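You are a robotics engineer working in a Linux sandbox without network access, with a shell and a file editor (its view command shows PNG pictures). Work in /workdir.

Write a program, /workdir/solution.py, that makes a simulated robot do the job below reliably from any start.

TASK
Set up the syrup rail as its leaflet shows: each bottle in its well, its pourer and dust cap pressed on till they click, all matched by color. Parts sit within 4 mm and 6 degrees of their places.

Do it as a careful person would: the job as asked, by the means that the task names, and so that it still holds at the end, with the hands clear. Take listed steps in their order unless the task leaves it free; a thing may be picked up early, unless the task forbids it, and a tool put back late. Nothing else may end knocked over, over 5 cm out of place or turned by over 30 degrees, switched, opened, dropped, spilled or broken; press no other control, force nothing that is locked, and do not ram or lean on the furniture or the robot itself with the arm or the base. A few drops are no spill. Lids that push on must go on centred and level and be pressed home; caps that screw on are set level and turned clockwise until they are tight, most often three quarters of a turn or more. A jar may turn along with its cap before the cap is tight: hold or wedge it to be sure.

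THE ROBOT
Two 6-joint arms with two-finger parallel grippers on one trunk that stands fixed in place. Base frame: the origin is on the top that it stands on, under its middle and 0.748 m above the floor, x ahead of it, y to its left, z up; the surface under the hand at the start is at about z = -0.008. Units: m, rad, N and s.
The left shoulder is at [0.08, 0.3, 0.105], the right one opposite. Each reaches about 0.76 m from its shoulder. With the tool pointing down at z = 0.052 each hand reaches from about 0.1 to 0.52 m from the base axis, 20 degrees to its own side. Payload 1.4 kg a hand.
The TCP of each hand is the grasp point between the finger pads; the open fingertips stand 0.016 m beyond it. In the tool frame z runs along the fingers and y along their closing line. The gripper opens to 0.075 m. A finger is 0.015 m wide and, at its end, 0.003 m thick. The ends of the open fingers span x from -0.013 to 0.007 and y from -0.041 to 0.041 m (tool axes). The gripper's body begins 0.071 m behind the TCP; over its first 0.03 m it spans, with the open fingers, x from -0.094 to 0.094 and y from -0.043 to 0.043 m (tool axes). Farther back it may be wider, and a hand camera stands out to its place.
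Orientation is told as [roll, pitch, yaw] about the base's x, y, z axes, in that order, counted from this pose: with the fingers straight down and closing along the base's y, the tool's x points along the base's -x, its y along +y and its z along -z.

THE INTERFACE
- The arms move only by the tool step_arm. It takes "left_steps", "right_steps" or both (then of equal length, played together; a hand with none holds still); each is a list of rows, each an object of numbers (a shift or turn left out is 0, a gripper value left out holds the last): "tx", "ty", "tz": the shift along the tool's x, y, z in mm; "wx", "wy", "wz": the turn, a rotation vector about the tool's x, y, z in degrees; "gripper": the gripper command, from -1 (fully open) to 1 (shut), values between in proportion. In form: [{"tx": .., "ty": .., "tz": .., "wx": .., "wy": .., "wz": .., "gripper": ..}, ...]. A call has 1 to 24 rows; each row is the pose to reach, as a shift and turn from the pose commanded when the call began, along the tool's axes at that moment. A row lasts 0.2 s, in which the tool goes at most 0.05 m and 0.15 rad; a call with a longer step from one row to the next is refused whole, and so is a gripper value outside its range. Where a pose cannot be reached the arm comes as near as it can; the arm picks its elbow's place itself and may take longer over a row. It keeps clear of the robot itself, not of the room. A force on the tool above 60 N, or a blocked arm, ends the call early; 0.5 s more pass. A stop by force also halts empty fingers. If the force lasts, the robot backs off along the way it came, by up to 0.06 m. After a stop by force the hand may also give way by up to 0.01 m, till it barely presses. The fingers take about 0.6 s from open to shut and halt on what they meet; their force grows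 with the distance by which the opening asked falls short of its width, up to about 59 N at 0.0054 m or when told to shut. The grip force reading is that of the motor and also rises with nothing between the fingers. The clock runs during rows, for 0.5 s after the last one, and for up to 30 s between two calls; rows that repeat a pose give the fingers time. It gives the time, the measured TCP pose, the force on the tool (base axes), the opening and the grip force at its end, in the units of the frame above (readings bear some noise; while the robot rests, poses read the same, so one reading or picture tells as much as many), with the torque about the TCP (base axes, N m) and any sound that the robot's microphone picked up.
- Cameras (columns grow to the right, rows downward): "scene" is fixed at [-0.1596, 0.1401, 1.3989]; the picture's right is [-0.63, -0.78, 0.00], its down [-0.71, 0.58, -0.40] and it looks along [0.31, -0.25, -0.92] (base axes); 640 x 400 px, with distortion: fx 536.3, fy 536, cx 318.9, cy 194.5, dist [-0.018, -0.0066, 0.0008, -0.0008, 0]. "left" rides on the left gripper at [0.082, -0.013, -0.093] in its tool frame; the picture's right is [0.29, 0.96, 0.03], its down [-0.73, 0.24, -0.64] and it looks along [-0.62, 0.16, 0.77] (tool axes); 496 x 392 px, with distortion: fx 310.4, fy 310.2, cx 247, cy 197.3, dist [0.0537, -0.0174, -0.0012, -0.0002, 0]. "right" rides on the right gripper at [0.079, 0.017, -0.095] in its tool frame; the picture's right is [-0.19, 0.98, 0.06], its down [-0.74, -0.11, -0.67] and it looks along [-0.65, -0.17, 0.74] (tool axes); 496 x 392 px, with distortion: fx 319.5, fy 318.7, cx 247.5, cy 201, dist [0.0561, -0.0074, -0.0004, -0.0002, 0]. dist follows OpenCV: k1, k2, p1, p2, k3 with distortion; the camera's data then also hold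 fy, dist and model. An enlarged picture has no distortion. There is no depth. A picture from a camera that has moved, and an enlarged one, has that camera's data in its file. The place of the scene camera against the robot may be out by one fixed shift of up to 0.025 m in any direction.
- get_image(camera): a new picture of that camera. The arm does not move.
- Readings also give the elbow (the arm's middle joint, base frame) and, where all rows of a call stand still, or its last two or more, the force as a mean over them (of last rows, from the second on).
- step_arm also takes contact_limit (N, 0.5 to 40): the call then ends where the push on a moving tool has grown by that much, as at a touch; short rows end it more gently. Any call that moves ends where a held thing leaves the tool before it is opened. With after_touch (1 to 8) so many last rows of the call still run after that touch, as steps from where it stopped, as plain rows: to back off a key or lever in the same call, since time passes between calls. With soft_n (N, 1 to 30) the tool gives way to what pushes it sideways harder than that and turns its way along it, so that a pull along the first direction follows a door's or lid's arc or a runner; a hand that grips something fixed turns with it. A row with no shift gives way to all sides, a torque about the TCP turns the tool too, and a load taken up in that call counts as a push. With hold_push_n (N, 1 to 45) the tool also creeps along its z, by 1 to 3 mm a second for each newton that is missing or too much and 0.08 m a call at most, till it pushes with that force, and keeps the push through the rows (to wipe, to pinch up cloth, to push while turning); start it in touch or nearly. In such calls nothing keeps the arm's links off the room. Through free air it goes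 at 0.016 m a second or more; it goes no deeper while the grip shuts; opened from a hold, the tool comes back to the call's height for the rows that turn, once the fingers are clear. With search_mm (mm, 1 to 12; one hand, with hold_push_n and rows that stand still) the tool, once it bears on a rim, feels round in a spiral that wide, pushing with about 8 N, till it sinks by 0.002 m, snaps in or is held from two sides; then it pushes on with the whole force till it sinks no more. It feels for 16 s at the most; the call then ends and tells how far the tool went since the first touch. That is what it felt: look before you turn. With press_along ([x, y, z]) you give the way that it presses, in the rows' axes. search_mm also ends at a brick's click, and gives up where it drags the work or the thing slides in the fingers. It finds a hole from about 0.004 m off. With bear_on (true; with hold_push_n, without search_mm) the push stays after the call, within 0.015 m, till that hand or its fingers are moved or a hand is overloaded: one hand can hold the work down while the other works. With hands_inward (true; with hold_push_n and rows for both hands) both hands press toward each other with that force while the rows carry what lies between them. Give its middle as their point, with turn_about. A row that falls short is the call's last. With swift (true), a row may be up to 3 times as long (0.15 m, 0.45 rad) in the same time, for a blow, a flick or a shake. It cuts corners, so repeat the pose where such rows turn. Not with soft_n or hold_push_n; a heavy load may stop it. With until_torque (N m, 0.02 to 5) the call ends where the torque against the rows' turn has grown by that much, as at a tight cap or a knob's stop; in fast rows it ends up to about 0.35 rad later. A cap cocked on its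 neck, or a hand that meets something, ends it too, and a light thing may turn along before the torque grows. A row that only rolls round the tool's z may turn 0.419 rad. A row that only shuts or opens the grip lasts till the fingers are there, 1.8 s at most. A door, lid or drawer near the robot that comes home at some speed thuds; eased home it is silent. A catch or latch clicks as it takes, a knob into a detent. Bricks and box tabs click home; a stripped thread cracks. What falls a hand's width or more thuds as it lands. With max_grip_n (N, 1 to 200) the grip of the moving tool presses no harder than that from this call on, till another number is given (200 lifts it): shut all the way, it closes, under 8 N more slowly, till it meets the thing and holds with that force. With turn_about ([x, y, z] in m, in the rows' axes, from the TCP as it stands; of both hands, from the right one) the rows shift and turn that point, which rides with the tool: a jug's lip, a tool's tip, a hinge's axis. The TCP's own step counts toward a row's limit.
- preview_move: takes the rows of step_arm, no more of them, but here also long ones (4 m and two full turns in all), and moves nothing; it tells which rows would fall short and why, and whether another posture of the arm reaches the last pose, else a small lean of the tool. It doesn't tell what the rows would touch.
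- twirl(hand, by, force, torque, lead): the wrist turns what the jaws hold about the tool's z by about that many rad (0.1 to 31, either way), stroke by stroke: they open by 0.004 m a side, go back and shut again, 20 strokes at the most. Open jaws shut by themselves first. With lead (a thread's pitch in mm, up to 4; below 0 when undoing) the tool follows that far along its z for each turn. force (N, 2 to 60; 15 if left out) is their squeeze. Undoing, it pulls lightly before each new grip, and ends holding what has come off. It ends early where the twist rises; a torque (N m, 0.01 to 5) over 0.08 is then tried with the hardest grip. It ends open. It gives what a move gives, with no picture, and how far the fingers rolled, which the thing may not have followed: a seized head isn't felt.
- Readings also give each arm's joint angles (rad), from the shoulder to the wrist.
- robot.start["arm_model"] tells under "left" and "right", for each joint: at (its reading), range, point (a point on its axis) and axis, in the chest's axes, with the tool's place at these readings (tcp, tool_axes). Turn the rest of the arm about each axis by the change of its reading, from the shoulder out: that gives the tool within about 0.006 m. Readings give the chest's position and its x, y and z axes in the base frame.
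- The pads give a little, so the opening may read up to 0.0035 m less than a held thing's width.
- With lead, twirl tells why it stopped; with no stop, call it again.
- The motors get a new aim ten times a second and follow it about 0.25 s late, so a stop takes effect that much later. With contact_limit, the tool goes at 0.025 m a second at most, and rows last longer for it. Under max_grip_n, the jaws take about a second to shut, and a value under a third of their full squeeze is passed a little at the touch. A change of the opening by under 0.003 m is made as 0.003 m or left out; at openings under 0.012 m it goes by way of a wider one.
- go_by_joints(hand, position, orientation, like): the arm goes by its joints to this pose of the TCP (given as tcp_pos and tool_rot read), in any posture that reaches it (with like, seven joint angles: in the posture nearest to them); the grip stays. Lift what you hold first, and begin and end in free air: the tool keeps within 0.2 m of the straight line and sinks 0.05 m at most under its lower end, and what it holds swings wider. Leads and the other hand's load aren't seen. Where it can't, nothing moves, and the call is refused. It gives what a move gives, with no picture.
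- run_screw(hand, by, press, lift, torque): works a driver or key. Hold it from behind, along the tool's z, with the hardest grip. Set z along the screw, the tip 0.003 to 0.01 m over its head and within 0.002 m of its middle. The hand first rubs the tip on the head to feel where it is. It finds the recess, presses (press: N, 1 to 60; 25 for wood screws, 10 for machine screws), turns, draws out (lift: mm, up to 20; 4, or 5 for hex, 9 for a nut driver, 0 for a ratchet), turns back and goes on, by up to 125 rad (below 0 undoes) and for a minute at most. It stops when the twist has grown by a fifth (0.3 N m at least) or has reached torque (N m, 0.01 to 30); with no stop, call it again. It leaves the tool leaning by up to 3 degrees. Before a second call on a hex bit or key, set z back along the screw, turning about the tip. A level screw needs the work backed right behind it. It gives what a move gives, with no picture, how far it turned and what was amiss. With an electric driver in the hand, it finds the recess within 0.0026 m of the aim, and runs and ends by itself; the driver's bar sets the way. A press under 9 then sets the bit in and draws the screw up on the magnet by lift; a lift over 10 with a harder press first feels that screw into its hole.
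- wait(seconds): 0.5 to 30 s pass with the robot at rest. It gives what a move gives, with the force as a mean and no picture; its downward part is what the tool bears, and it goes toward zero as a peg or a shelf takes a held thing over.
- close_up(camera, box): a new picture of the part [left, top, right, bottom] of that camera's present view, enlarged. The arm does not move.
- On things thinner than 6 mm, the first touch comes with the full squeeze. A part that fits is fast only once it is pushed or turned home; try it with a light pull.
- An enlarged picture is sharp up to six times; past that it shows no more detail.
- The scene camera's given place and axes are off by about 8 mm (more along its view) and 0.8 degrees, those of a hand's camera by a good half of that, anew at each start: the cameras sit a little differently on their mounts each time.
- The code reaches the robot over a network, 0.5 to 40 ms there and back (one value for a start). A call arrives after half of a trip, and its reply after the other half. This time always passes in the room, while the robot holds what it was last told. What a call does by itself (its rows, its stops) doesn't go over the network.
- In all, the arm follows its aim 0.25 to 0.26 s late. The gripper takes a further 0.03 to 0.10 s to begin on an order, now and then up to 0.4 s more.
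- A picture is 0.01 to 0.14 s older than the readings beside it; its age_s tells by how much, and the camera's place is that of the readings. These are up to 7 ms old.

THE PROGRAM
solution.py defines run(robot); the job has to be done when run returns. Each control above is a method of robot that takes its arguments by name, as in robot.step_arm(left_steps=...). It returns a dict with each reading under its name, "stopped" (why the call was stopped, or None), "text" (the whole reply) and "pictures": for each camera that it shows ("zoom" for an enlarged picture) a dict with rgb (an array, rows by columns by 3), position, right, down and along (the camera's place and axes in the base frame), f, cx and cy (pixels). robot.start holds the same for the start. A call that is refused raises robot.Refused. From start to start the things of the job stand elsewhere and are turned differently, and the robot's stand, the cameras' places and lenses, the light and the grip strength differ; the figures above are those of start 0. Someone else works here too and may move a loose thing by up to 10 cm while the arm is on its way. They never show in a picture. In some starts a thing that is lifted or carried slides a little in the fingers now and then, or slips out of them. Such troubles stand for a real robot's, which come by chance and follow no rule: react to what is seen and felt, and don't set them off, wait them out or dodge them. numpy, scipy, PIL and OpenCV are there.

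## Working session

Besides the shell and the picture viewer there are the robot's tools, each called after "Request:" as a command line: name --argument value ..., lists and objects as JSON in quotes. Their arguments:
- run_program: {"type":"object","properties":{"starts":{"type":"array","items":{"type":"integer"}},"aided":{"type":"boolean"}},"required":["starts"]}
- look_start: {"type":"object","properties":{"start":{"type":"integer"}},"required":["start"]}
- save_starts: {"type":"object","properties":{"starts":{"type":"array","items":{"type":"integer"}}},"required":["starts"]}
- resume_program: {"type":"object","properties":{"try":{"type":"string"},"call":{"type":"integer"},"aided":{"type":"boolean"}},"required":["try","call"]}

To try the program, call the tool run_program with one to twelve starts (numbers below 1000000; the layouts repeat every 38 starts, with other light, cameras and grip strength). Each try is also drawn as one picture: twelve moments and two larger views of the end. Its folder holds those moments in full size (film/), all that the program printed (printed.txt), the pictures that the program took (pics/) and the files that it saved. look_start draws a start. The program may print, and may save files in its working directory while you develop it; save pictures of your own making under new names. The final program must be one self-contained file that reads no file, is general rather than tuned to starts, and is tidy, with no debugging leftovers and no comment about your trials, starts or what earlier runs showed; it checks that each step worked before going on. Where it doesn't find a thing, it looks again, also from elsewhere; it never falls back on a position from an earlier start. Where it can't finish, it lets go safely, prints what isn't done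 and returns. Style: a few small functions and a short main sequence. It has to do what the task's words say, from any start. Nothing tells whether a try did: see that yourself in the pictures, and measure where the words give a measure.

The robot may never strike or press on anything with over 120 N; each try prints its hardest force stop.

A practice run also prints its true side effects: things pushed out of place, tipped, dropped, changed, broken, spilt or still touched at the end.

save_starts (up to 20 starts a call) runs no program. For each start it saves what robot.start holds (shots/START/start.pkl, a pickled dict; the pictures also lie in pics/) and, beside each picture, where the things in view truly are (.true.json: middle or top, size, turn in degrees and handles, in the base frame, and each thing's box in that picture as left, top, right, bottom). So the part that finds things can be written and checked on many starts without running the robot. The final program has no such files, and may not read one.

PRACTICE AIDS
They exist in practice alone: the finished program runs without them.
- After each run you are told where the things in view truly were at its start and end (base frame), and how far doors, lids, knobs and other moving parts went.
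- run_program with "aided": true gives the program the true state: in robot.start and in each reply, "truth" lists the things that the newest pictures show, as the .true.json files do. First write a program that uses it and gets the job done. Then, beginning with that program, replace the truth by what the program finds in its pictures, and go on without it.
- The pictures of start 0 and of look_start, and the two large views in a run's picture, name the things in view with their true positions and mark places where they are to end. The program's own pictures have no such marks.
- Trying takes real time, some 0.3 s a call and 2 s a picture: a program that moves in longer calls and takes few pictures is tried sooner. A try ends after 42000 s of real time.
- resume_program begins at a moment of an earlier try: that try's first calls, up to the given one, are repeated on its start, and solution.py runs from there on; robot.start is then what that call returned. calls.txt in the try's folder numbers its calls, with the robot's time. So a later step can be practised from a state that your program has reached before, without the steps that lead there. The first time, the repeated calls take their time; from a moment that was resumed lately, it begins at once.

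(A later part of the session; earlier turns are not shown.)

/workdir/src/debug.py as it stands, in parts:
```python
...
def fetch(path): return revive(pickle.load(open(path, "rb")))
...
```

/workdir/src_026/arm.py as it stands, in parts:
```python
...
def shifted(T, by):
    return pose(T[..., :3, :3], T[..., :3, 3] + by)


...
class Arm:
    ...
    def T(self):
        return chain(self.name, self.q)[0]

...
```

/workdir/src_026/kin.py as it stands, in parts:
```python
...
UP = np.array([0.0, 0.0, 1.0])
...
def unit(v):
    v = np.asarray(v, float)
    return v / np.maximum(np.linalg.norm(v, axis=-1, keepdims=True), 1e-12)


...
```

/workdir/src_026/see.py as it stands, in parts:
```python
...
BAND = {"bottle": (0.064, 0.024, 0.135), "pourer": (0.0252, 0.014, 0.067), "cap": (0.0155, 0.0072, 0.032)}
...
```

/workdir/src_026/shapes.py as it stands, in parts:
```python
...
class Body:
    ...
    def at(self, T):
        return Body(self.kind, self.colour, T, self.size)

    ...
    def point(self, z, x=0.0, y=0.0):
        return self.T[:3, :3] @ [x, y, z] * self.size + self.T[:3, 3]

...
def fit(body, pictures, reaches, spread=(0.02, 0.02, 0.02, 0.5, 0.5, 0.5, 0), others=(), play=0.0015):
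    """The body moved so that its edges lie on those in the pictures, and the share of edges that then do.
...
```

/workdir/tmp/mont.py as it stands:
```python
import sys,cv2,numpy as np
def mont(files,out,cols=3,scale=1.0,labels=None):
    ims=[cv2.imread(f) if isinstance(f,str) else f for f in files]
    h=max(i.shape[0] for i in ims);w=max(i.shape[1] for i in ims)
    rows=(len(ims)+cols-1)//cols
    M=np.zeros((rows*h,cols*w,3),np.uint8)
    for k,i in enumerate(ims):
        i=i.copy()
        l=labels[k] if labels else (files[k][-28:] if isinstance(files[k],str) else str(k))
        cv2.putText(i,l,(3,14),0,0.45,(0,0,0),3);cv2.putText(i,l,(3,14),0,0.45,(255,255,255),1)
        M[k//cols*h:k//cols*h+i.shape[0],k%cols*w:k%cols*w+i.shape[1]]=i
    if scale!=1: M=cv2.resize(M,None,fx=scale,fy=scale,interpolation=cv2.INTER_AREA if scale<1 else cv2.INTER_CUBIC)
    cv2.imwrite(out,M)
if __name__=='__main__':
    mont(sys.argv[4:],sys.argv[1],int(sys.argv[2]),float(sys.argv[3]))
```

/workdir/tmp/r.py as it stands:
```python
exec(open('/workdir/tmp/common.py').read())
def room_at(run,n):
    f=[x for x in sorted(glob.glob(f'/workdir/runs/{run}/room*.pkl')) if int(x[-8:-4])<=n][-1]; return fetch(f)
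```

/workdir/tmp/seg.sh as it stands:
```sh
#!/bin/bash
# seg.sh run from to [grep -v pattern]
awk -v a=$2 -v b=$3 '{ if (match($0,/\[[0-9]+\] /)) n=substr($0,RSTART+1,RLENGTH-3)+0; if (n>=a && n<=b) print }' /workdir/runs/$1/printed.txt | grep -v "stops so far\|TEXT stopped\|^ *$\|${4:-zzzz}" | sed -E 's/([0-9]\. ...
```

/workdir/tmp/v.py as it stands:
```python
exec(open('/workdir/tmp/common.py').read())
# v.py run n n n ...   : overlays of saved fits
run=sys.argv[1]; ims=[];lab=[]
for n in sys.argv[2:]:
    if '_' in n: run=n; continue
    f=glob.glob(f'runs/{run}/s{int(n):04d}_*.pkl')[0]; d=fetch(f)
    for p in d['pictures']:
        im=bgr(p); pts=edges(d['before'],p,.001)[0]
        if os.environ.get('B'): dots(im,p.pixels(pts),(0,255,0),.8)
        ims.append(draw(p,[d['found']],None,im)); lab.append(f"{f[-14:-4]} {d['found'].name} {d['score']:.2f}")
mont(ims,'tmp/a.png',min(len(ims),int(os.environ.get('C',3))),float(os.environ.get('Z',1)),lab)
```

View /workdir/tmp/a.png

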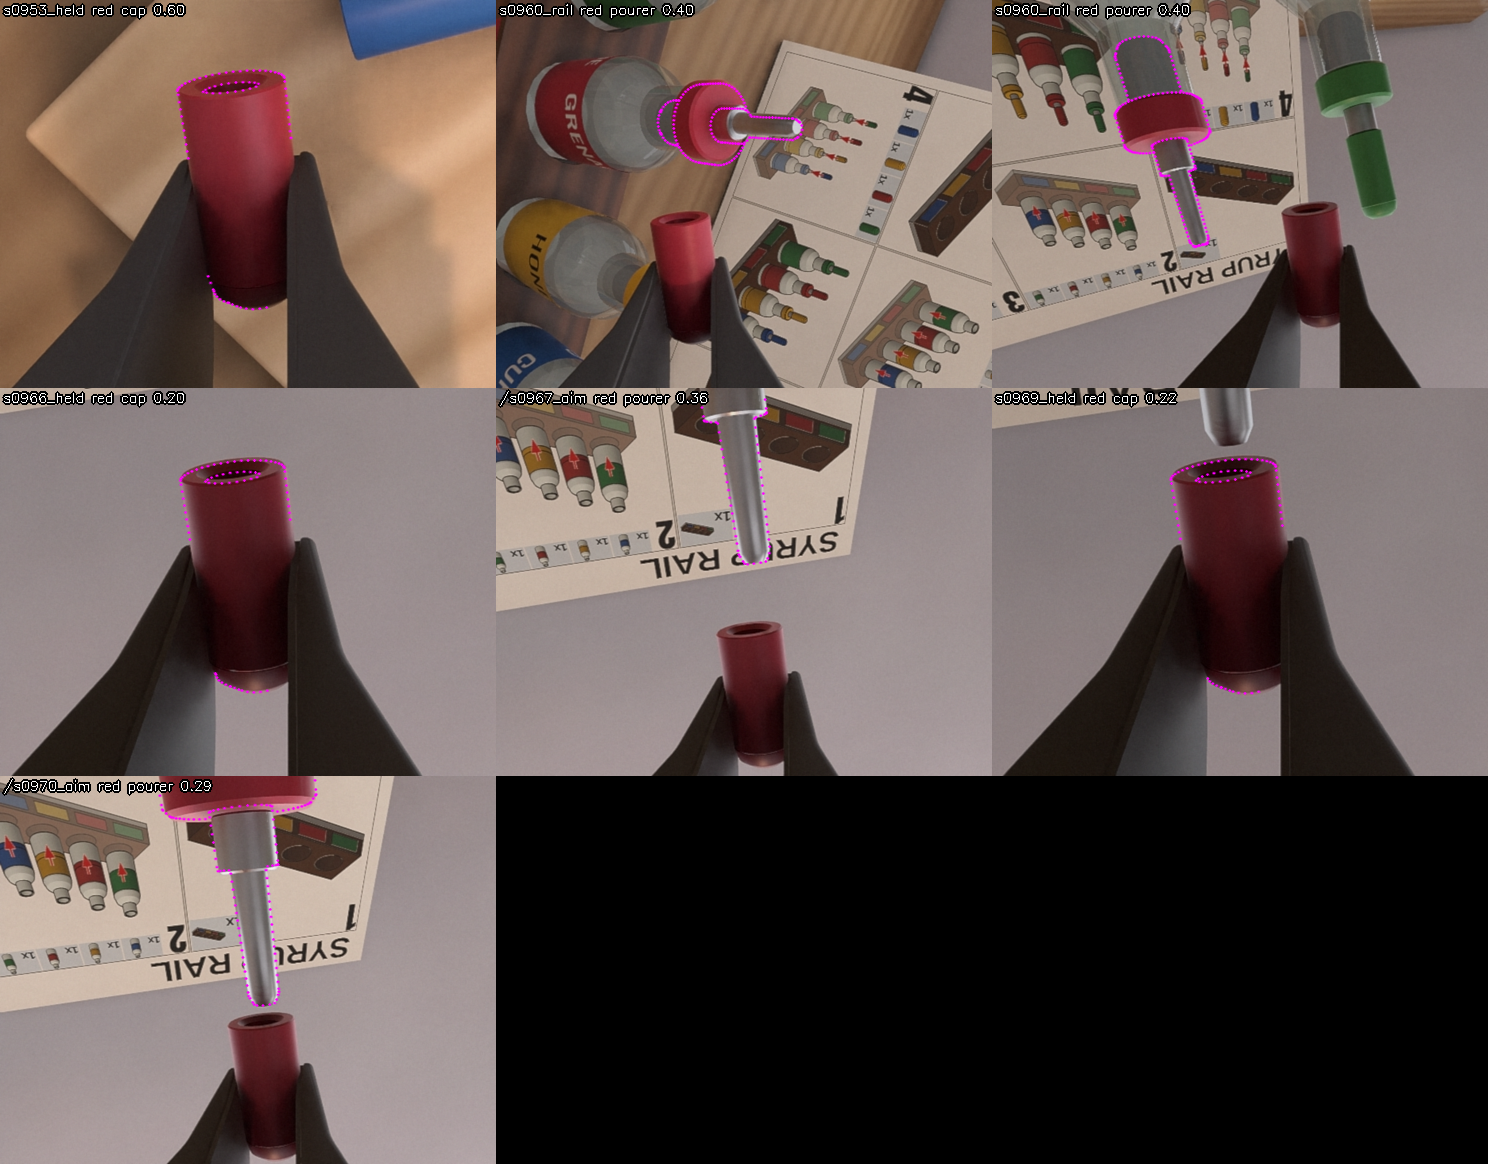

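```bash
cd /workdir && cat > tmp/a2.py <<'E'
exec(open('/workdir/tmp/r.py').read())
def seats(pat):
    for d in sorted(glob.glob(f'runs/{pat}*')):
        F=sorted(glob.glob(d+'/s[0-9]*.pkl')); tags=[f[:-4].split('_')[-1] for f in F]
        for i in range(len(F)-5):
            if tags[i:i+6]==['held','rail','held','aim','held','aim']:
                yield d.split('start')[1]+':'+F[i+5][-12:-8],[fetch(f) for f in F[i:i+6]]
def key(b): return b.point(BAND[b.kind][2]/2)
def stats(R):
    for k,v in R.items():
        v=np.array(v); print(k,len(v),'mean %.1f sd %.1f med %.1f mad %.1f'%(v.mean(),v.std(),np.median(v),1.48*np.median(abs(v-np.median(v)))),np.sort(v)[[0,1,2,-3,-2,-1]].round(1))
if __name__=='__main__':
  import collections; R=collections.defaultdict(list)
  for tag,(h0,ra,h1,a1,h2,a2) in seats('026'):
    C=a2['pictures'][0].T; tr=a2['truth']; H=h2['found']; B=a2['found']
    fwd=unit((key(H)-C[:3,3])*[1,1,0])
    rel=lambda h,w: key(h[w].at(C@np.linalg.inv(h['pictures'][0].T)@h[w].T))
    hs=dict(grasp=rel(h0,'before'),h0=rel(h0,'found'),h2=rel(h2,'found'))
    bs=dict(stereo=key(ra['found']),a1=key(a1['found']),a2=key(B))
    for a,h in hs.items():
        for b,p in bs.items(): R[H.kind,a,b].append(-1000*((h-tr[H.name]['centre'])-(p-tr[B.name]['centre']))@fwd)
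    R['size',tag.split(':')[0]]=[H.size/tr['rail']['size'][0]*290-1000]*3
  stats(dict(sorted(R.items())))
E
python tmp/a2.py
```

```text
('cap', 'grasp', 'a1') 27 mean 0.9 sd 2.0 med 1.1 mad 2.1 [-4.1 -2.3 -1.6  3.8  3.9  5.2]
('cap', 'grasp', 'a2') 27 mean 1.1 sd 2.7 med 1.3 mad 2.7 [-6.  -3.4 -2.2  3.7  5.1  7.5]
('cap', 'grasp', 'stereo') 27 mean 0.2 sd 1.6 med 0.1 mad 2.3 [-3.1 -2.5 -2.3  2.2  2.4  2.5]
('cap', 'h0', 'a1') 27 mean 0.9 sd 1.9 med 1.3 mad 1.6 [-2.8 -2.1 -1.9  3.3  4.5  5.5]
('cap', 'h0', 'a2') 27 mean 1.1 sd 2.6 med 1.2 mad 2.7 [-4.  -2.9 -2.3  4.6  4.7  7.8]
('cap', 'h0', 'stereo') 27 mean 0.2 sd 1.2 med 0.1 mad 1.6 [-1.8 -1.4 -1.1  1.8  1.9  2.6]
('cap', 'h2', 'a1') 27 mean -0.7 sd 2.4 med -0.7 mad 2.8 [-5.3 -5.1 -4.7  2.7  3.   3.7]
('cap', 'h2', 'a2') 27 mean -0.5 sd 2.8 med -0.2 mad 2.4 [-6.2 -6.2 -4.7  3.1  3.5  5.3]
('cap', 'h2', 'stereo') 27 mean -1.3 sd 1.8 med -1.2 mad 1.7 [-5.9 -4.1 -4.   1.3  1.7  1.8]
('pourer', 'grasp', 'a1') 32 mean -1.0 sd 1.7 med -0.8 mad 1.5 [-6.  -3.4 -3.   1.1  2.3  2.3]
('pourer', 'grasp', 'a2') 32 mean -0.9 sd 1.8 med -0.8 mad 1.6 [-7.  -3.4 -3.3  1.1  1.2  2.9]
('pourer', 'grasp', 'stereo') 32 mean -1.4 sd 1.3 med -1.5 mad 1.5 [-4.4 -3.5 -3.2  0.5  0.7  1.7]
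('pourer', 'h0', 'a1') 32 mean -1.2 sd 2.1 med -0.8 mad 1.3 [-7.  -5.3 -5.   1.2  2.4  2.7]
('pourer', 'h0', 'a2') 32 mean -1.1 sd 2.0 med -0.8 mad 1.7 [-6.3 -6.2 -4.3  1.2  1.3  3. ]
('pourer', 'h0', 'stereo') 32 mean -1.6 sd 1.7 med -1.5 mad 1.3 [-6.9 -4.2 -3.7  0.6  0.9  1.6]
('pourer', 'h2', 'a1') 32 mean -1.8 sd 2.4 med -1.4 mad 1.3 [-9.  -8.4 -5.4  1.5  1.5  2. ]
('pourer', 'h2', 'a2') 32 mean -1.8 sd 2.4 med -1.3 mad 1.6 [-8.8 -7.6 -6.4  0.9  1.6  2.2]
('pourer', 'h2', 'stereo') 32 mean -2.2 sd 2.0 med -2.1 mad 1.5 [-8.3 -8.3 -4.3 -0.1  0.1  0.4]
('size', '11') 3 mean -0.3 sd 0.0 med -0.3 mad 0.0 [-0.3 -0.3 -0.3 -0.3 -0.3 -0.3]
('size', '13') 3 mean -13.9 sd 0.0 med -13.9 mad 0.0 [-13.9 -13.9 -13.9 -13.9 -13.9 -13.9]
('size', '19') 3 mean -3.1 sd 0.0 med -3.1 mad 0.0 [-3.1 -3.1 -3.1 -3.1 -3.1 -3.1]
('size', '2') 3 mean -1.0 sd 0.0 med -1.0 mad 0.0 [-1. -1. -1. -1. -1. -1.]
('size', '20') 3 mean -0.1 sd 0.0 med -0.1 mad 0.0 [-0.1 -0.1 -0.1 -0.1 -0.1 -0.1]
('size', '30') 3 mean 4.5 sd 0.0 med 4.5 mad 0.0 [4.5 4.5 4.5 4.5 4.5 4.5]
('size', '4') 3 mean -2.6 sd 0.0 med -2.6 mad 0.0 [-2.6 -2.6 -2.6 -2.6 -2.6 -2.6]
('size', '7') 3 mean 8.7 sd 0.0 med 8.7 mad 0.0 [8.7 8.7 8.7 8.7 8.7 8.7]
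```

```bash
cd /workdir && cat > tmp/a3.py <<'E'
exec(open('/workdir/tmp/a2.py').read().split("if __name__")[0])
import collections; R=collections.defaultdict(list)
def keepd(found,before,eye,z,base):
    a,b=before.point(z),found.point(z); ray=unit(b-eye)
    trust=min(base+np.sum(np.cross(b-a,ray)**2)/.005**2,1) if base<.5 else base-.5
    return found.at(shifted(found.T,(1-trust)*((a-b)@ray)*ray))
for tag,(h0,ra,h1,a1,h2,a2) in seats('026'):
    C=a2['pictures'][0].T; tr=a2['truth']; H=h2['found']; B=a2['found']
    fwd=unit((key(H)-C[:3,3])*[1,1,0]); left=np.cross(UP,fwd)
    rel=lambda h,w: h[w].at(C@np.linalg.inv(h['pictures'][0].T)@h[w].T)
    h=rel(h0,'before')
    for x in (h0,h1,h2): h=keepd(rel(x,'found'),h,C[:3,3],BAND[H.kind][0],.1)
    top=BAND[B.kind][2]
    b0=ra['found']; P=ra['pictures']; bs={'old':b0}
    for nm,sz,pl in(('size',.05,.0015),('play.5',0,.0005),('both',.05,.0005)):
        f,_=fit(b0,P,(.002,.0013,.001),[.005]*3+[0,0,0,sz],play=pl); bs[nm]=b0.at(shifted(b0.T,f.point(top-.015)-b0.point(top-.015)))
        if nm=='size': R[H.kind,'scale'].append((f.size/b0.size-1)*100)
    for nm,b in bs.items():
        for t in (0,.15):
            c=b
            for x in (a1,a2): c=keepd(x['found'],c,x['pictures'][0].T[:3,3],top,.5+t)
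            e=-1000*((key(h)-tr[H.name]['centre'])-(key(c)-tr[B.name]['centre']))
            R[H.kind,nm,t].append(e@fwd)
    R[H.kind,'left'].append(e@left); R[H.kind,'up'].append(e[2])
stats(dict(sorted(R.items())))
E
python tmp/a3.py
```

```text
('cap', 'both', 0) 27 mean -1.5 sd 1.6 med -1.8 mad 1.5 [-4.9 -4.7 -3.8  0.8  1.   1.2]
('cap', 'both', 0.15) 27 mean -1.0 sd 1.5 med -1.1 mad 1.3 [-4.8 -3.6 -3.   1.2  1.2  2.6]
('cap', 'left') 27 mean 0.2 sd 0.5 med 0.2 mad 0.5 [-0.6 -0.5 -0.5  1.   1.1  1.1]
('cap', 'old', 0) 27 mean -0.3 sd 1.4 med -0.7 mad 1.5 [-2.9 -2.3 -2.2  1.7  2.1  2.2]
('cap', 'old', 0.15) 27 mean -0.1 sd 1.5 med -0.2 mad 1.3 [-3.5 -2.1 -1.8  1.7  2.4  3.2]
('cap', 'play.5', 0) 27 mean -0.9 sd 1.3 med -1.0 mad 1.3 [-3.5 -3.  -2.7  0.8  1.1  1.3]
('cap', 'play.5', 0.15) 27 mean -0.5 sd 1.4 med -0.6 mad 1.4 [-3.9 -2.4 -2.2  1.2  1.6  2.6]
('cap', 'scale') 27 mean -0.5 sd 0.6 med -0.5 mad 0.5 [-1.6 -1.4 -1.3  0.1  0.5  0.8]
('cap', 'size', 0) 27 mean -1.1 sd 1.6 med -1.5 mad 2.5 [-4.3 -3.4 -3.4  1.1  1.2  1.7]
('cap', 'size', 0.15) 27 mean -0.7 sd 1.6 med -0.7 mad 1.9 [-4.5 -2.9 -2.5  1.3  1.3  2.9]
('cap', 'up') 27 mean -0.8 sd 1.2 med -0.7 mad 0.9 [-4.6 -2.5 -2.3  0.8  0.8  0.9]
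('pourer', 'both', 0) 32 mean -1.7 sd 1.8 med -1.9 mad 1.6 [-5.8 -4.2 -4.1  1.   1.3  3.5]
('pourer', 'both', 0.15) 32 mean -1.6 sd 1.6 med -1.6 mad 1.4 [-5.2 -4.6 -3.6  0.7  1.4  2.6]
('pourer', 'left') 32 mean 0.5 sd 0.8 med 0.4 mad 0.6 [-1.  -1.  -0.9  1.5  2.   2.2]
('pourer', 'old', 0) 32 mean -1.7 sd 1.2 med -1.9 mad 1.4 [-3.9 -3.8 -3.6  0.1  0.2  0.4]
('pourer', 'old', 0.15) 32 mean -1.6 sd 1.3 med -1.8 mad 1.4 [-4.4 -3.7 -3.4  0.2  0.4  0.8]
('pourer', 'play.5', 0) 32 mean -1.7 sd 1.4 med -1.9 mad 1.5 [-4.1 -3.9 -3.6  0.4  0.9  2. ]
('pourer', 'play.5', 0.15) 32 mean -1.6 sd 1.4 med -1.9 mad 1.5 [-4.5 -4.  -3.4  0.4  0.9  1.5]
('pourer', 'scale') 32 mean -0.0 sd 0.5 med -0.0 mad 0.4 [-1.5 -0.9 -0.9  0.7  1.   1.1]
('pourer', 'size', 0) 32 mean -1.8 sd 1.4 med -1.9 mad 1.4 [-5.1 -4.1 -3.9  0.7  0.9  0.9]
('pourer', 'size', 0.15) 32 mean -1.6 sd 1.4 med -1.8 mad 1.3 [-4.7 -4.6 -3.6  0.3  0.7  1.3]
('pourer', 'up') 32 mean 0.2 sd 1.1 med 0.3 mad 1.1 [-3.5 -1.  -1.   1.4  1.6  2.5]
```

```bash
cd /workdir && tmp/seg.sh 026_start2 330 427 "pressed"; tmp/seg.sh 026_start2 773 790; tmp/seg.sh 026_start11 780 800; tmp/seg.sh 026_start4 370 390; tmp/seg.sh 026_start20 1055 1080; tmp/seg.sh 026_start7 857 882
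```

```text
 458 [336] rail rail 0.34 moved [ 1.8 1.4 -0.7] 0.0° err [-1.7 11.8 0.5]
 464 [342] held red bottle 0.34 moved [-0.4 0.4 -0.2] 0.1° err [-3.3 9.6 -0.7]
 466 [344] held red bottle 0.37 moved [ 0.1 -0.1 -0.2] 0.1° err [-3.1 9. -0.2]
 471 above [0 0] [-0.8 1.7 3.4] T [-3.6 -1.9 37.1] tilt 1
 473 down [-3.4 2.91 -0.33 ] T [-4.6 -2.9 33.1] tilt 1
 477 swayed [-2.5 1.2 -0.6] T [-2.6 -1.9 33.1] tilt 1
 484 above [-2.5 0. ] [1.0 1.73 5.5] T [-3.6 1.1 39.1] tilt 0
 486 down [-4.2 4.6 -0.18 ] T [-6.6 -2.8 33.1] tilt 2
 490 swayed [-5.3 2.7 -0.3] T [-4.6 -4.9 33.1] tilt 2
 497 above [2.5 0. ] [-1.8 -1.8 3.4] T [-0.6 -1.9 37.1] tilt 0
 499 down [-3.6 0.63 -0.6] T [-2.6 -3.9 33.1] tilt 1
 504 swayed [-5.2 -0.7 -0.9] T [-1.6 -4.9 33.1] tilt 0
 507 above [0. 2.5] [2.0 0.4 4.9] T [-1.6 2.1 39.1] tilt 1
 509 down [-0.2 2.2 -0.7] T [-3.6 0.1 33.1] tilt 1
 514 swayed [-1.1 0.2 -0.38 ] T [-1.6 -1.9 33.1] tilt 1
 518 above [ 0. -2.5] [-2.9 -0.2 4.5] T [-1.6 -2.9 39.1] tilt 0
 521 down [-6.0 2.6 -0.5] T [-4.6 -5.9 33.1] tilt 1
 525 swayed [-11.4 3.8 -0.5] T [ -5.5 -11.9 33.1] tilt 0
 532 above [-5 0] [0.9 6.0 3.72 ] T [-7.6 1.1 37.1] tilt 1
 534 down [-2.2 7.6 -0.1] T [-9.6 -1.8 33.1] tilt 1
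 538 swayed [-3.1 5.2 -0.3] T [-6.6 -2.8 33.1] tilt 1
 545 above [5 0] [ 1.2 -3.7 4.6] T [ 2.4 1.1 39.1] tilt 1
 548 down [ 0.0 -3.6 -14.9] T [ 1.4 0.1 18.1] tilt 1
 554 lowered [-0.9 -3.5 -0.5] T [ 1.4 -0.9 0.1] tilt 1
 554 after T [ 1.4 -0.9 0.1] tilt 1
 570 [424] inspect yellow bottle 0.54 moved [-0.4 0.6 0.5] 0.2° err [-17.1 10.9 -1.1]
 1006 [773] MOVE blue pourer right cost 1.3 tilt 40 (0.0, 0.0) up -> seat
 1015 [779] hover blue pourer 0.45 moved [ 0.8 -0.3 0.5] 0.4° err [ 9.1 14.5 -1.6]
 1018 [781] hover blue pourer 0.42 moved [-0.3 -0. 0.3] 0.5° err [ 8.8 14.5 -1.3]
 1023 at grip [-0.7 -4.1 -0.0]
 1023 width 41.0 27.9 0.1
 1027 TROUBLE the fingers missed the blue pourer
 1056 [782] inspect green cap 0.43 moved [ 0.3 -1.9 0.3] 4.9° err [ 9.1 1.1 -1. ]
 1056 [786] MOVE green cap right cost 5.8 tilt 50 (0.0, 0.05) lying -> seat
 1069 [795] hover green cap 0.70 moved [ 0.2 0.6 -0.2] 0.8° err [ 9.4 1.7 -1.1]
 1071 [797] hover green cap 0.60 moved [ 0.4 -0.9 -0.2] 0.2° err [ 9.7 0.8 -1.3]
 1076 at grip [-3.1 0.7 2.7]
 1076 width 27.2 14.8 0.1
 1080 TROUBLE the fingers missed the green cap
 495 [373] inspect blue bottle 0.50 moved [-2.9 -0.6 -1.5] 0.4° err [-3. 4. -5.3]
 495 [377] MOVE blue bottle right cost 0.4 tilt 55 (0.0, 0.0) up -> seat
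 505 [384] hover blue bottle 0.65 moved [-0.2 -0.1 2.1] 0.7° err [-3.2 4. -3.2]
 507 [386] hover blue bottle 0.63 moved [ 0.1 -0.6 -1.7] 0.1° err [-3.1 3.3 -4.9]
 514 at grip [ 7.31 -1.9 2.3]
 514 width 61.9 50.5 0.1
 518 TROUBLE the fingers missed the blue bottle
 1486 [1057] inspect yellow cap 0.42 moved [-1. 0.3 -0.6] 0.4° err [-5.4 5. -5.6]
 1486 [1061] MOVE yellow cap right cost 1.8 tilt 60 (0.0, 0.05) lying -> seat
 1503 [1069] hover yellow cap 0.61 moved [-0.4 0.5 0.8] 0.0° err [-5.8 5.6 -4.8]
 1505 [1071] hover yellow cap 0.54 moved [ 0.2 -0.6 0.2] 0.1° err [-5.6 4.9 -4.6]
 1507 at grip [ 0.7 -0.3 0.3]
 1508 width 14.3 15.2 29.9
 1512 [1075] held yellow cap 0.69 moved [ 0.1 -0.8 -0.2] 0.4° err [-4.5 4.6 -4.9]
 1512 TEXT heard: thud
 1514 STOP stopped in row 6 (right hand): the held thing left the tool; the commanded pose is now the measured one [ 0.6 0.4 1.16 1.2 2.1 -0.6] [ 0.67
 1516 TROUBLE the right arm was stopped in row 6 (right hand): the held thing left the tool; the commanded pose is now the measured one
 1609 rail 0.1 (array([ 0.3, -0.1, -0.0]), np.float64(1.07136715559123))
 1609 found yc0.12 bc0.23
 1186 [857] aim blue bottle 0.22 moved [0. 0.5 0.5] 0.0° err [-16.8 -7.9 6.2]
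 1190 above [0 0] [-0.8 -1.9 3.3] T [-5.3 -0.8 24.7] tilt 1
 1192 down [ 0.8 0.1 -11.2] T [-2.9 0.7 8.7] tilt 2
 1197 pressed 4.0 [-1.0, -0.1, 2.4] [-1.1 -0.2 -1.0]
 1199 lowered [-0.3 1.1 -1.0] T [-1.2 -0.7 1.7] tilt 2
 1201 pressed 9.0 [1.0, -1.7, 6.4] [-1.3 -0.88 -1.0]
 1204 pressed 13.0 [0.5, -0.4, 9.3] [-2.4 -0.1 -1.5]
 1206 pressed 17.0 [1.3, 1.5, 16.1] [-1.3 2.1 -0.3]
 1208 pressed 21.0 [-0.7, 0.3, 18.3] [-1.5 1.7 -1.0]
 1211 pressed 25.0 [2.3, 1.5, 21.7] [-1.9 1.6 -4.4]
 1213 pressed 29.0 [1.4, 0.4, 23.8] [-2.6 3.0 -5.7]
 1215 pressed 32.0 [-0.1, -0.4, 25.9] [-2.4 4.2 -6.4]
 1217 after T [0. 0. 0.7] tilt 1
 1221 [882] MOVE blue pourer right cost 1.3 tilt 20 (0.05, 0.0) up -> seat
```

```bash
cd /workdir && sed -n 386,392p runs/026_start4/calls.txt | cut -c1-300; tmp/seg.sh 026_start20 1262 1400 | head -40; grep "MOVE yellow cap" runs/026_start20/printed.txt; cat tmp/map.py | head -30; python tmp/map.py 026_start20:1310 026_start11:786 026_start7:478 026_start13:822
```

```text
386 507.4 s close_up
387 510.4 s step_arm
388 512.0 s step_arm
389 513.5 s step_arm
390 514.3 s step_arm
391 518.2 s step_arm
392 522.0 s step_arm
 1799 [1273] inspect yellow cap 0.40 moved [-7.2 0.1 9.6] 175.5° err [-7.6 3.1 -4.2]
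 1799 TROUBLE the yellow cap cannot be reached
 1813 [1283] inspect yellow cap 0.41 moved [-1. -0.7 -0.8] 0.2° err [-8.6 2.4 -5. ]
 1813 TROUBLE the yellow cap cannot be reached
 1822 [1292] inspect yellow cap 0.39 moved [2.2 2.5 0.1] 0.6° err [-6.4 4.9 -4.9]
 1822 TROUBLE the yellow cap cannot be reached
 1839 [1305] inspect yellow cap 0.37 moved [-2.2 -2.2 -0.1] 0.4° err [-8.6 2.7 -5. ]
 1850 [1310] MOVE yellow cap right cost 25.7 tilt -60 (0.0, 0.05) lying -> [ 0.1 0.0 -0.0]
 1864 at grip [-0.0 -1.2 10.3]
 1864 width 28.2 15.2 0.1
 1868 TROUBLE the fingers missed the yellow cap
 1888 [1333] inspect yellow cap 0.42 moved [4.7 1.1 0.7] 0.2° err [-3.9 3.8 -4.3]
 1888 [1337] MOVE yellow cap right cost 19.5 tilt -70 (0.0, 0.0) lying -> [ 0.1 0.0 -0.0]
 1914 at grip [-0.6 -1.5 5.5]
 1914 width 28.2 15.2 0.2
 1917 TROUBLE the fingers missed the yellow cap
Not finished: the yellow cap could not be seated
 1921 END done 11 calls 1356 cpu 344.4
 1352 [985] MOVE yellow cap right cost 16.2 tilt -110 (0.018, 0.004) lying -> [0.151 0.004 0.004]
 1432 [1024] MOVE yellow cap right cost 3.8 tilt -90 (0.018, 0.0055) lying -> [ 0.424 -0.197 -0.001]
 1486 [1061] MOVE yellow cap right cost 1.8 tilt 60 (0.018, 0.0055) lying -> seat
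 1850 [1310] MOVE yellow cap right cost 25.7 tilt -60 (0.018, 0.0055) lying -> [ 0.146  0.077 -0.007]
 1888 [1337] MOVE yellow cap right cost 19.5 tilt -70 (0.018, 0.004) lying -> [ 0.122  0.017 -0.007]
exec(open('/workdir/tmp/r.py').read())
def sweep_at(run,n): return fetch([x for x in sorted(glob.glob(f'/workdir/runs/{run}/sweep*.pkl')) if int(x[-8:-4])<=n][-1])
ims=[];lab=[]
for a in sys.argv[1:]:
    run,n=a.split(':'); r=room_at(run,int(n)); pics=sweep_at(run,int(n))
    if os.environ.get('N'):
        r.heaps=find_heaps(pics,r.table,[t for t in r.things.values() if t.colour=='green']); r.bare=clutter(pics,r.table)
    V=[from_above(p,r.table+.01) for p in pics]
    im=(sum(v*s[...,None] for v,s in V)/(sum(s for _,s in V)[...,None]+1e-3))[...,::-1].astype(np.uint8).copy()
    def out(m,c): cv2.drawContours(im,cv2.findContours(m.astype(np.uint8),cv2.RETR_LIST,1)[0],-1,c,1)
    for h in r.heaps+[r.leaflet]:
        for z in (.02,.13): out(h.distance(GROUND+(r.table+z)*UP)<0,(0,0,255))
    for t in r.things.values():
        for s in t.solids(): out(s.distance(GROUND+s.middle[2]*UP)<0,(255,0,255))
    out(r.bare>.05,(255,255,0))
    ims.append(np.ascontiguousarray(im.transpose(1,0,2)[::-1,::-1])); lab.append(a)
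mont(ims,'tmp/a.png',min(2,len(ims)),float(os.environ.get('Z',.85)),lab)
```

View /workdir/runs/026_start20/film.png

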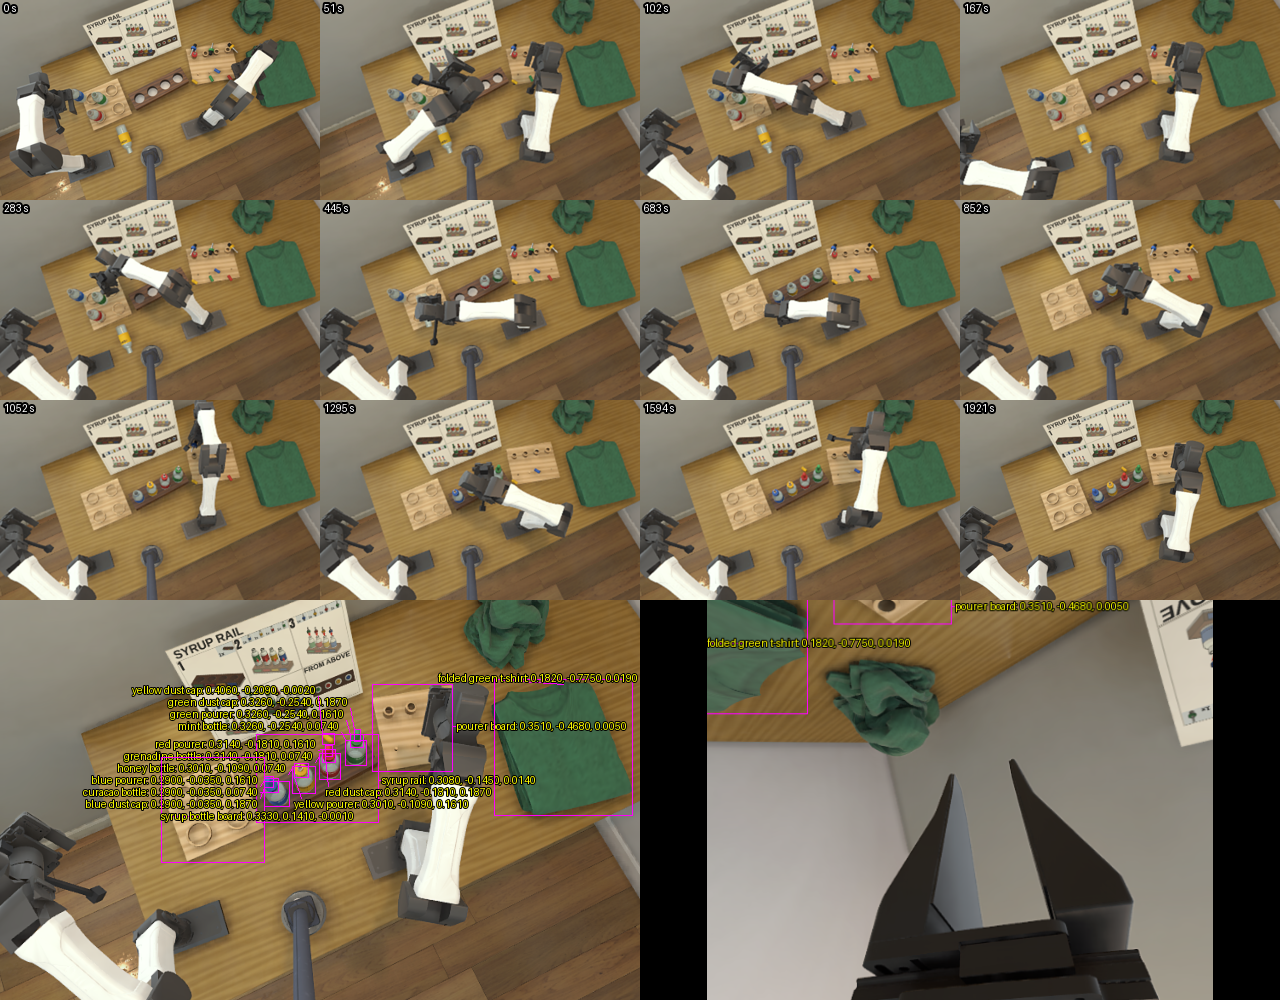

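```bash
cd /workdir && tmp/seg.sh 026_start13 660 825 | head -20; tmp/seg.sh 026_start7 445 480; python tmp/v.py 026_start13 662 738 818
```

```text
 856 [662] inspect blue pourer 0.00 moved [-0.7 -7.9 8.3] 92.7° err [ 18.1 13.6 -13.6]
 856 TROUBLE the blue pourer is not where it was
 937 rail 0.1 (array([ 0.3, 0.0, -0.0]), np.float64(0.92216686555306))
 937 found gc0.27 rc0.19 yc0.24 bc0.26 bp0.15
 960 [738] inspect blue pourer 0.00 moved [ 0.2 -7.9 7.5] 87.2° err [ 5.3 10.1 -4.4]
 960 TROUBLE the blue pourer is not where it was
 1046 rail 0.1 (array([0.3, 0.0, 0. ]), np.float64(0.92088352147666))
 1046 found gc0.17 rc0.12 yc0.19 bc0.21 bp0.13
 1076 [818] inspect blue pourer 0.49 moved [ 0.5 -0.7 2.6] 3.8° err [-1.8 17.1 -4.8]
 1076 [822] MOVE blue pourer right cost 5.8 tilt 105 (0.0, 0.0) lying -> [ 0.1 -0.0 0.0]
 598 [449] inspect blue bottle 0.44 moved [ 3.2 -2.3 -0.6] 0.7° err [-10.5 -15.5 2. ]
 598 TROUBLE the blue bottle cannot be reached
 621 [457] inspect blue bottle 0.47 moved [ 1.3 1. -0.8] 0.0° err [ -9.2 -14.5 1.3]
 621 TROUBLE the blue bottle cannot be reached
 650 [466] inspect blue bottle 0.47 moved [-2.3 -0.6 0.5] 0.1° err [-11.6 -15.1 1.7]
 650 TROUBLE the blue bottle cannot be reached
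 676 [474] inspect blue bottle 0.44 moved [ 0.4 -2.7 0.3] 0.2° err [-11.2 -17.7 2. ]
 676 [478] MOVE blue bottle left cost 10.6 tilt 115 (0.0, 0.0) lying -> [0.1 0.0 0.0]
```

View /workdir/tmp/a.png

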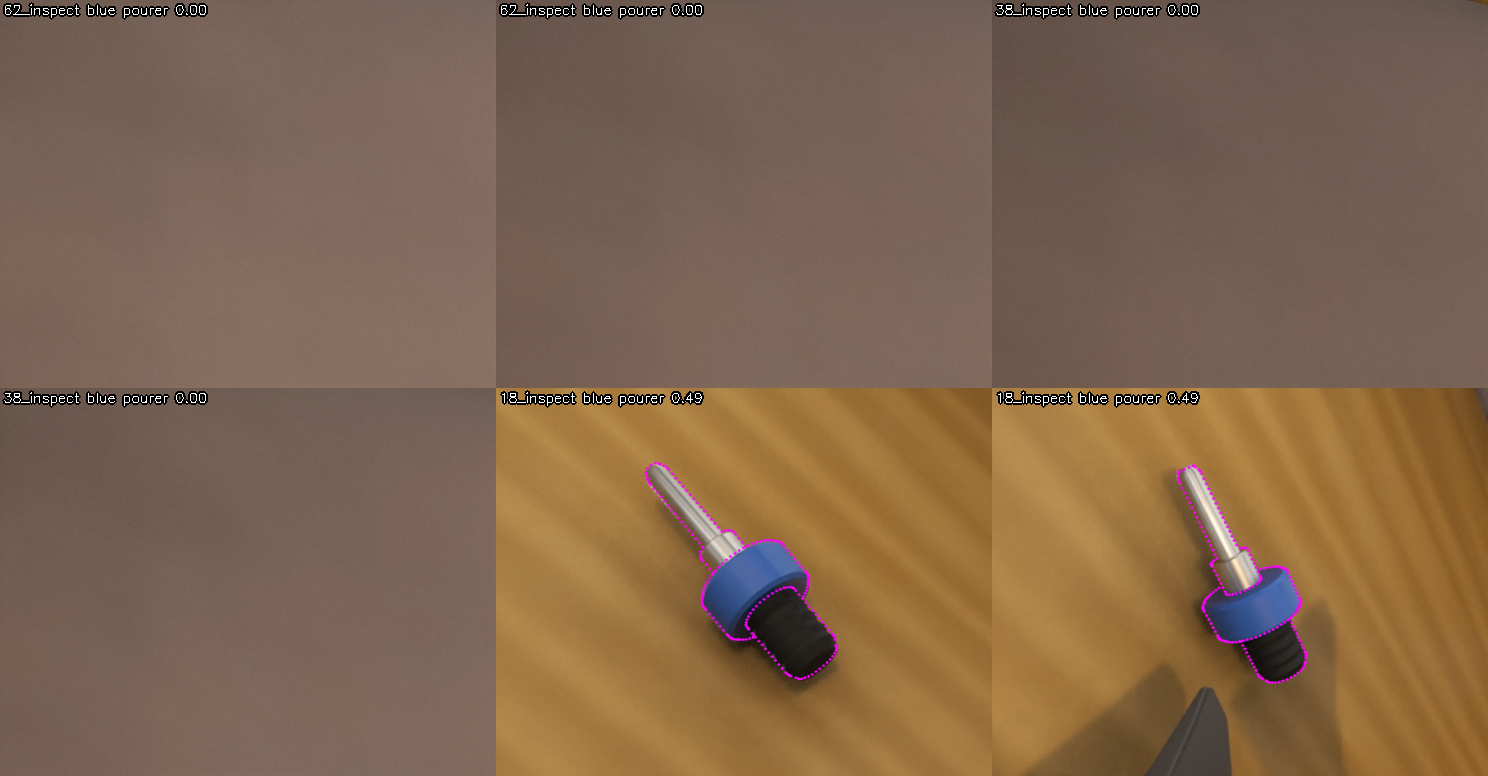

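```bash
cd /workdir && tmp/seg.sh 026_start4 391 415; tmp/seg.sh 026_start2 790 812; tmp/seg.sh 026_start11 1140 1185;  python tmp/v.py 026_start4 386 412;  cp tmp/a.png tmp/b.png; python tmp/v.py 026_start11 797 1156; cp tmp/a.png tmp/c.png;  python tmp/v.py 026_start13 1303; cp tmp/a.png tmp/d.png; python tmp/v.py 026_start2 781; python tmp/mont.py tmp/a.png 2 .7 tmp/b.png tmp/c.png tmp/d.png tmp/a.png
```

```text
 526 [399] inspect blue bottle 0.48 moved [ 1.9 -2. -0.7] 0.1° err [-1.1 2. -6. ]
 526 [403] MOVE blue bottle right cost 0.4 tilt 55 (0.0, 0.0) up -> seat
 537 [410] hover blue bottle 0.51 moved [-3.1 1.1 1.1] 0.2° err [-4.3 3.1 -4.8]
 539 [412] hover blue bottle 0.58 moved [ 0.4 0.1 -0.4] 0.2° err [-3.9 3.2 -5.2]
 545 at grip [-1.7 1.1 -0.05 ]
 546 width 49.5 50.5 57.4
 1039 [797] inspect blue pourer 0.22 moved [ 0.2 0.8 -0.5] 0.2° err [ 8.4 15.6 -2.6]
 1039 [801] MOVE blue pourer right cost 1.3 tilt 40 (0.0, 0.0) up -> seat
 1050 [808] hover blue pourer 0.40 moved [-0.9 -0.8 1. ] 1.1° err [ 7.5 14.8 -1.6]
 1052 [810] hover blue pourer 0.39 moved [ 0.1 0.3 -0.6] 0.3° err [ 7.6 15.1 -2.2]
 1054 at grip [0.7 0.7 0.6]
 1055 width 26.5 27.9 57.8
 1547 [1142] inspect green cap 0.46 moved [-1. 0.5 0.8] 1.3° err [10.5 -0.1 -0.5]
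 1547 [1146] MOVE green cap right cost 6.2 tilt 45 (0.0, 0.05) lying -> seat
 1558 [1154] hover green cap 0.69 moved [-1.2 -0.1 -0.7] 0.1° err [ 9.3 -0.2 -1.2]
 1560 [1156] hover green cap 0.63 moved [-0. -0. -0.6] 0.0° err [ 9.3 -0.2 -1.8]
 1562 at grip [-1.1 -1.5 8.3]
 1562 width 27.4 14.8 0.1
 1566 TROUBLE the fingers missed the green cap
 1574 [1168] inspect green cap 0.41 moved [-1.6 -0.4 -0.9] 0.1° err [ 8.9 -0.5 -1.3]
 1574 [1172] MOVE green cap right cost 5.7 tilt 55 (0.0, 0.05) lying -> seat
 1583 [1179] hover green cap 0.66 moved [-0.3 1.4 0.2] 1.0° err [ 8.7 0.9 -1.1]
 1585 [1181] hover green cap 0.65 moved [ 0.5 -1. -0. ] 0.3° err [ 9.2 -0.2 -1.1]
 1590 at grip [-0.3 0.8 1.31 ]
 1592 width 13.9 14.8 28.1
```

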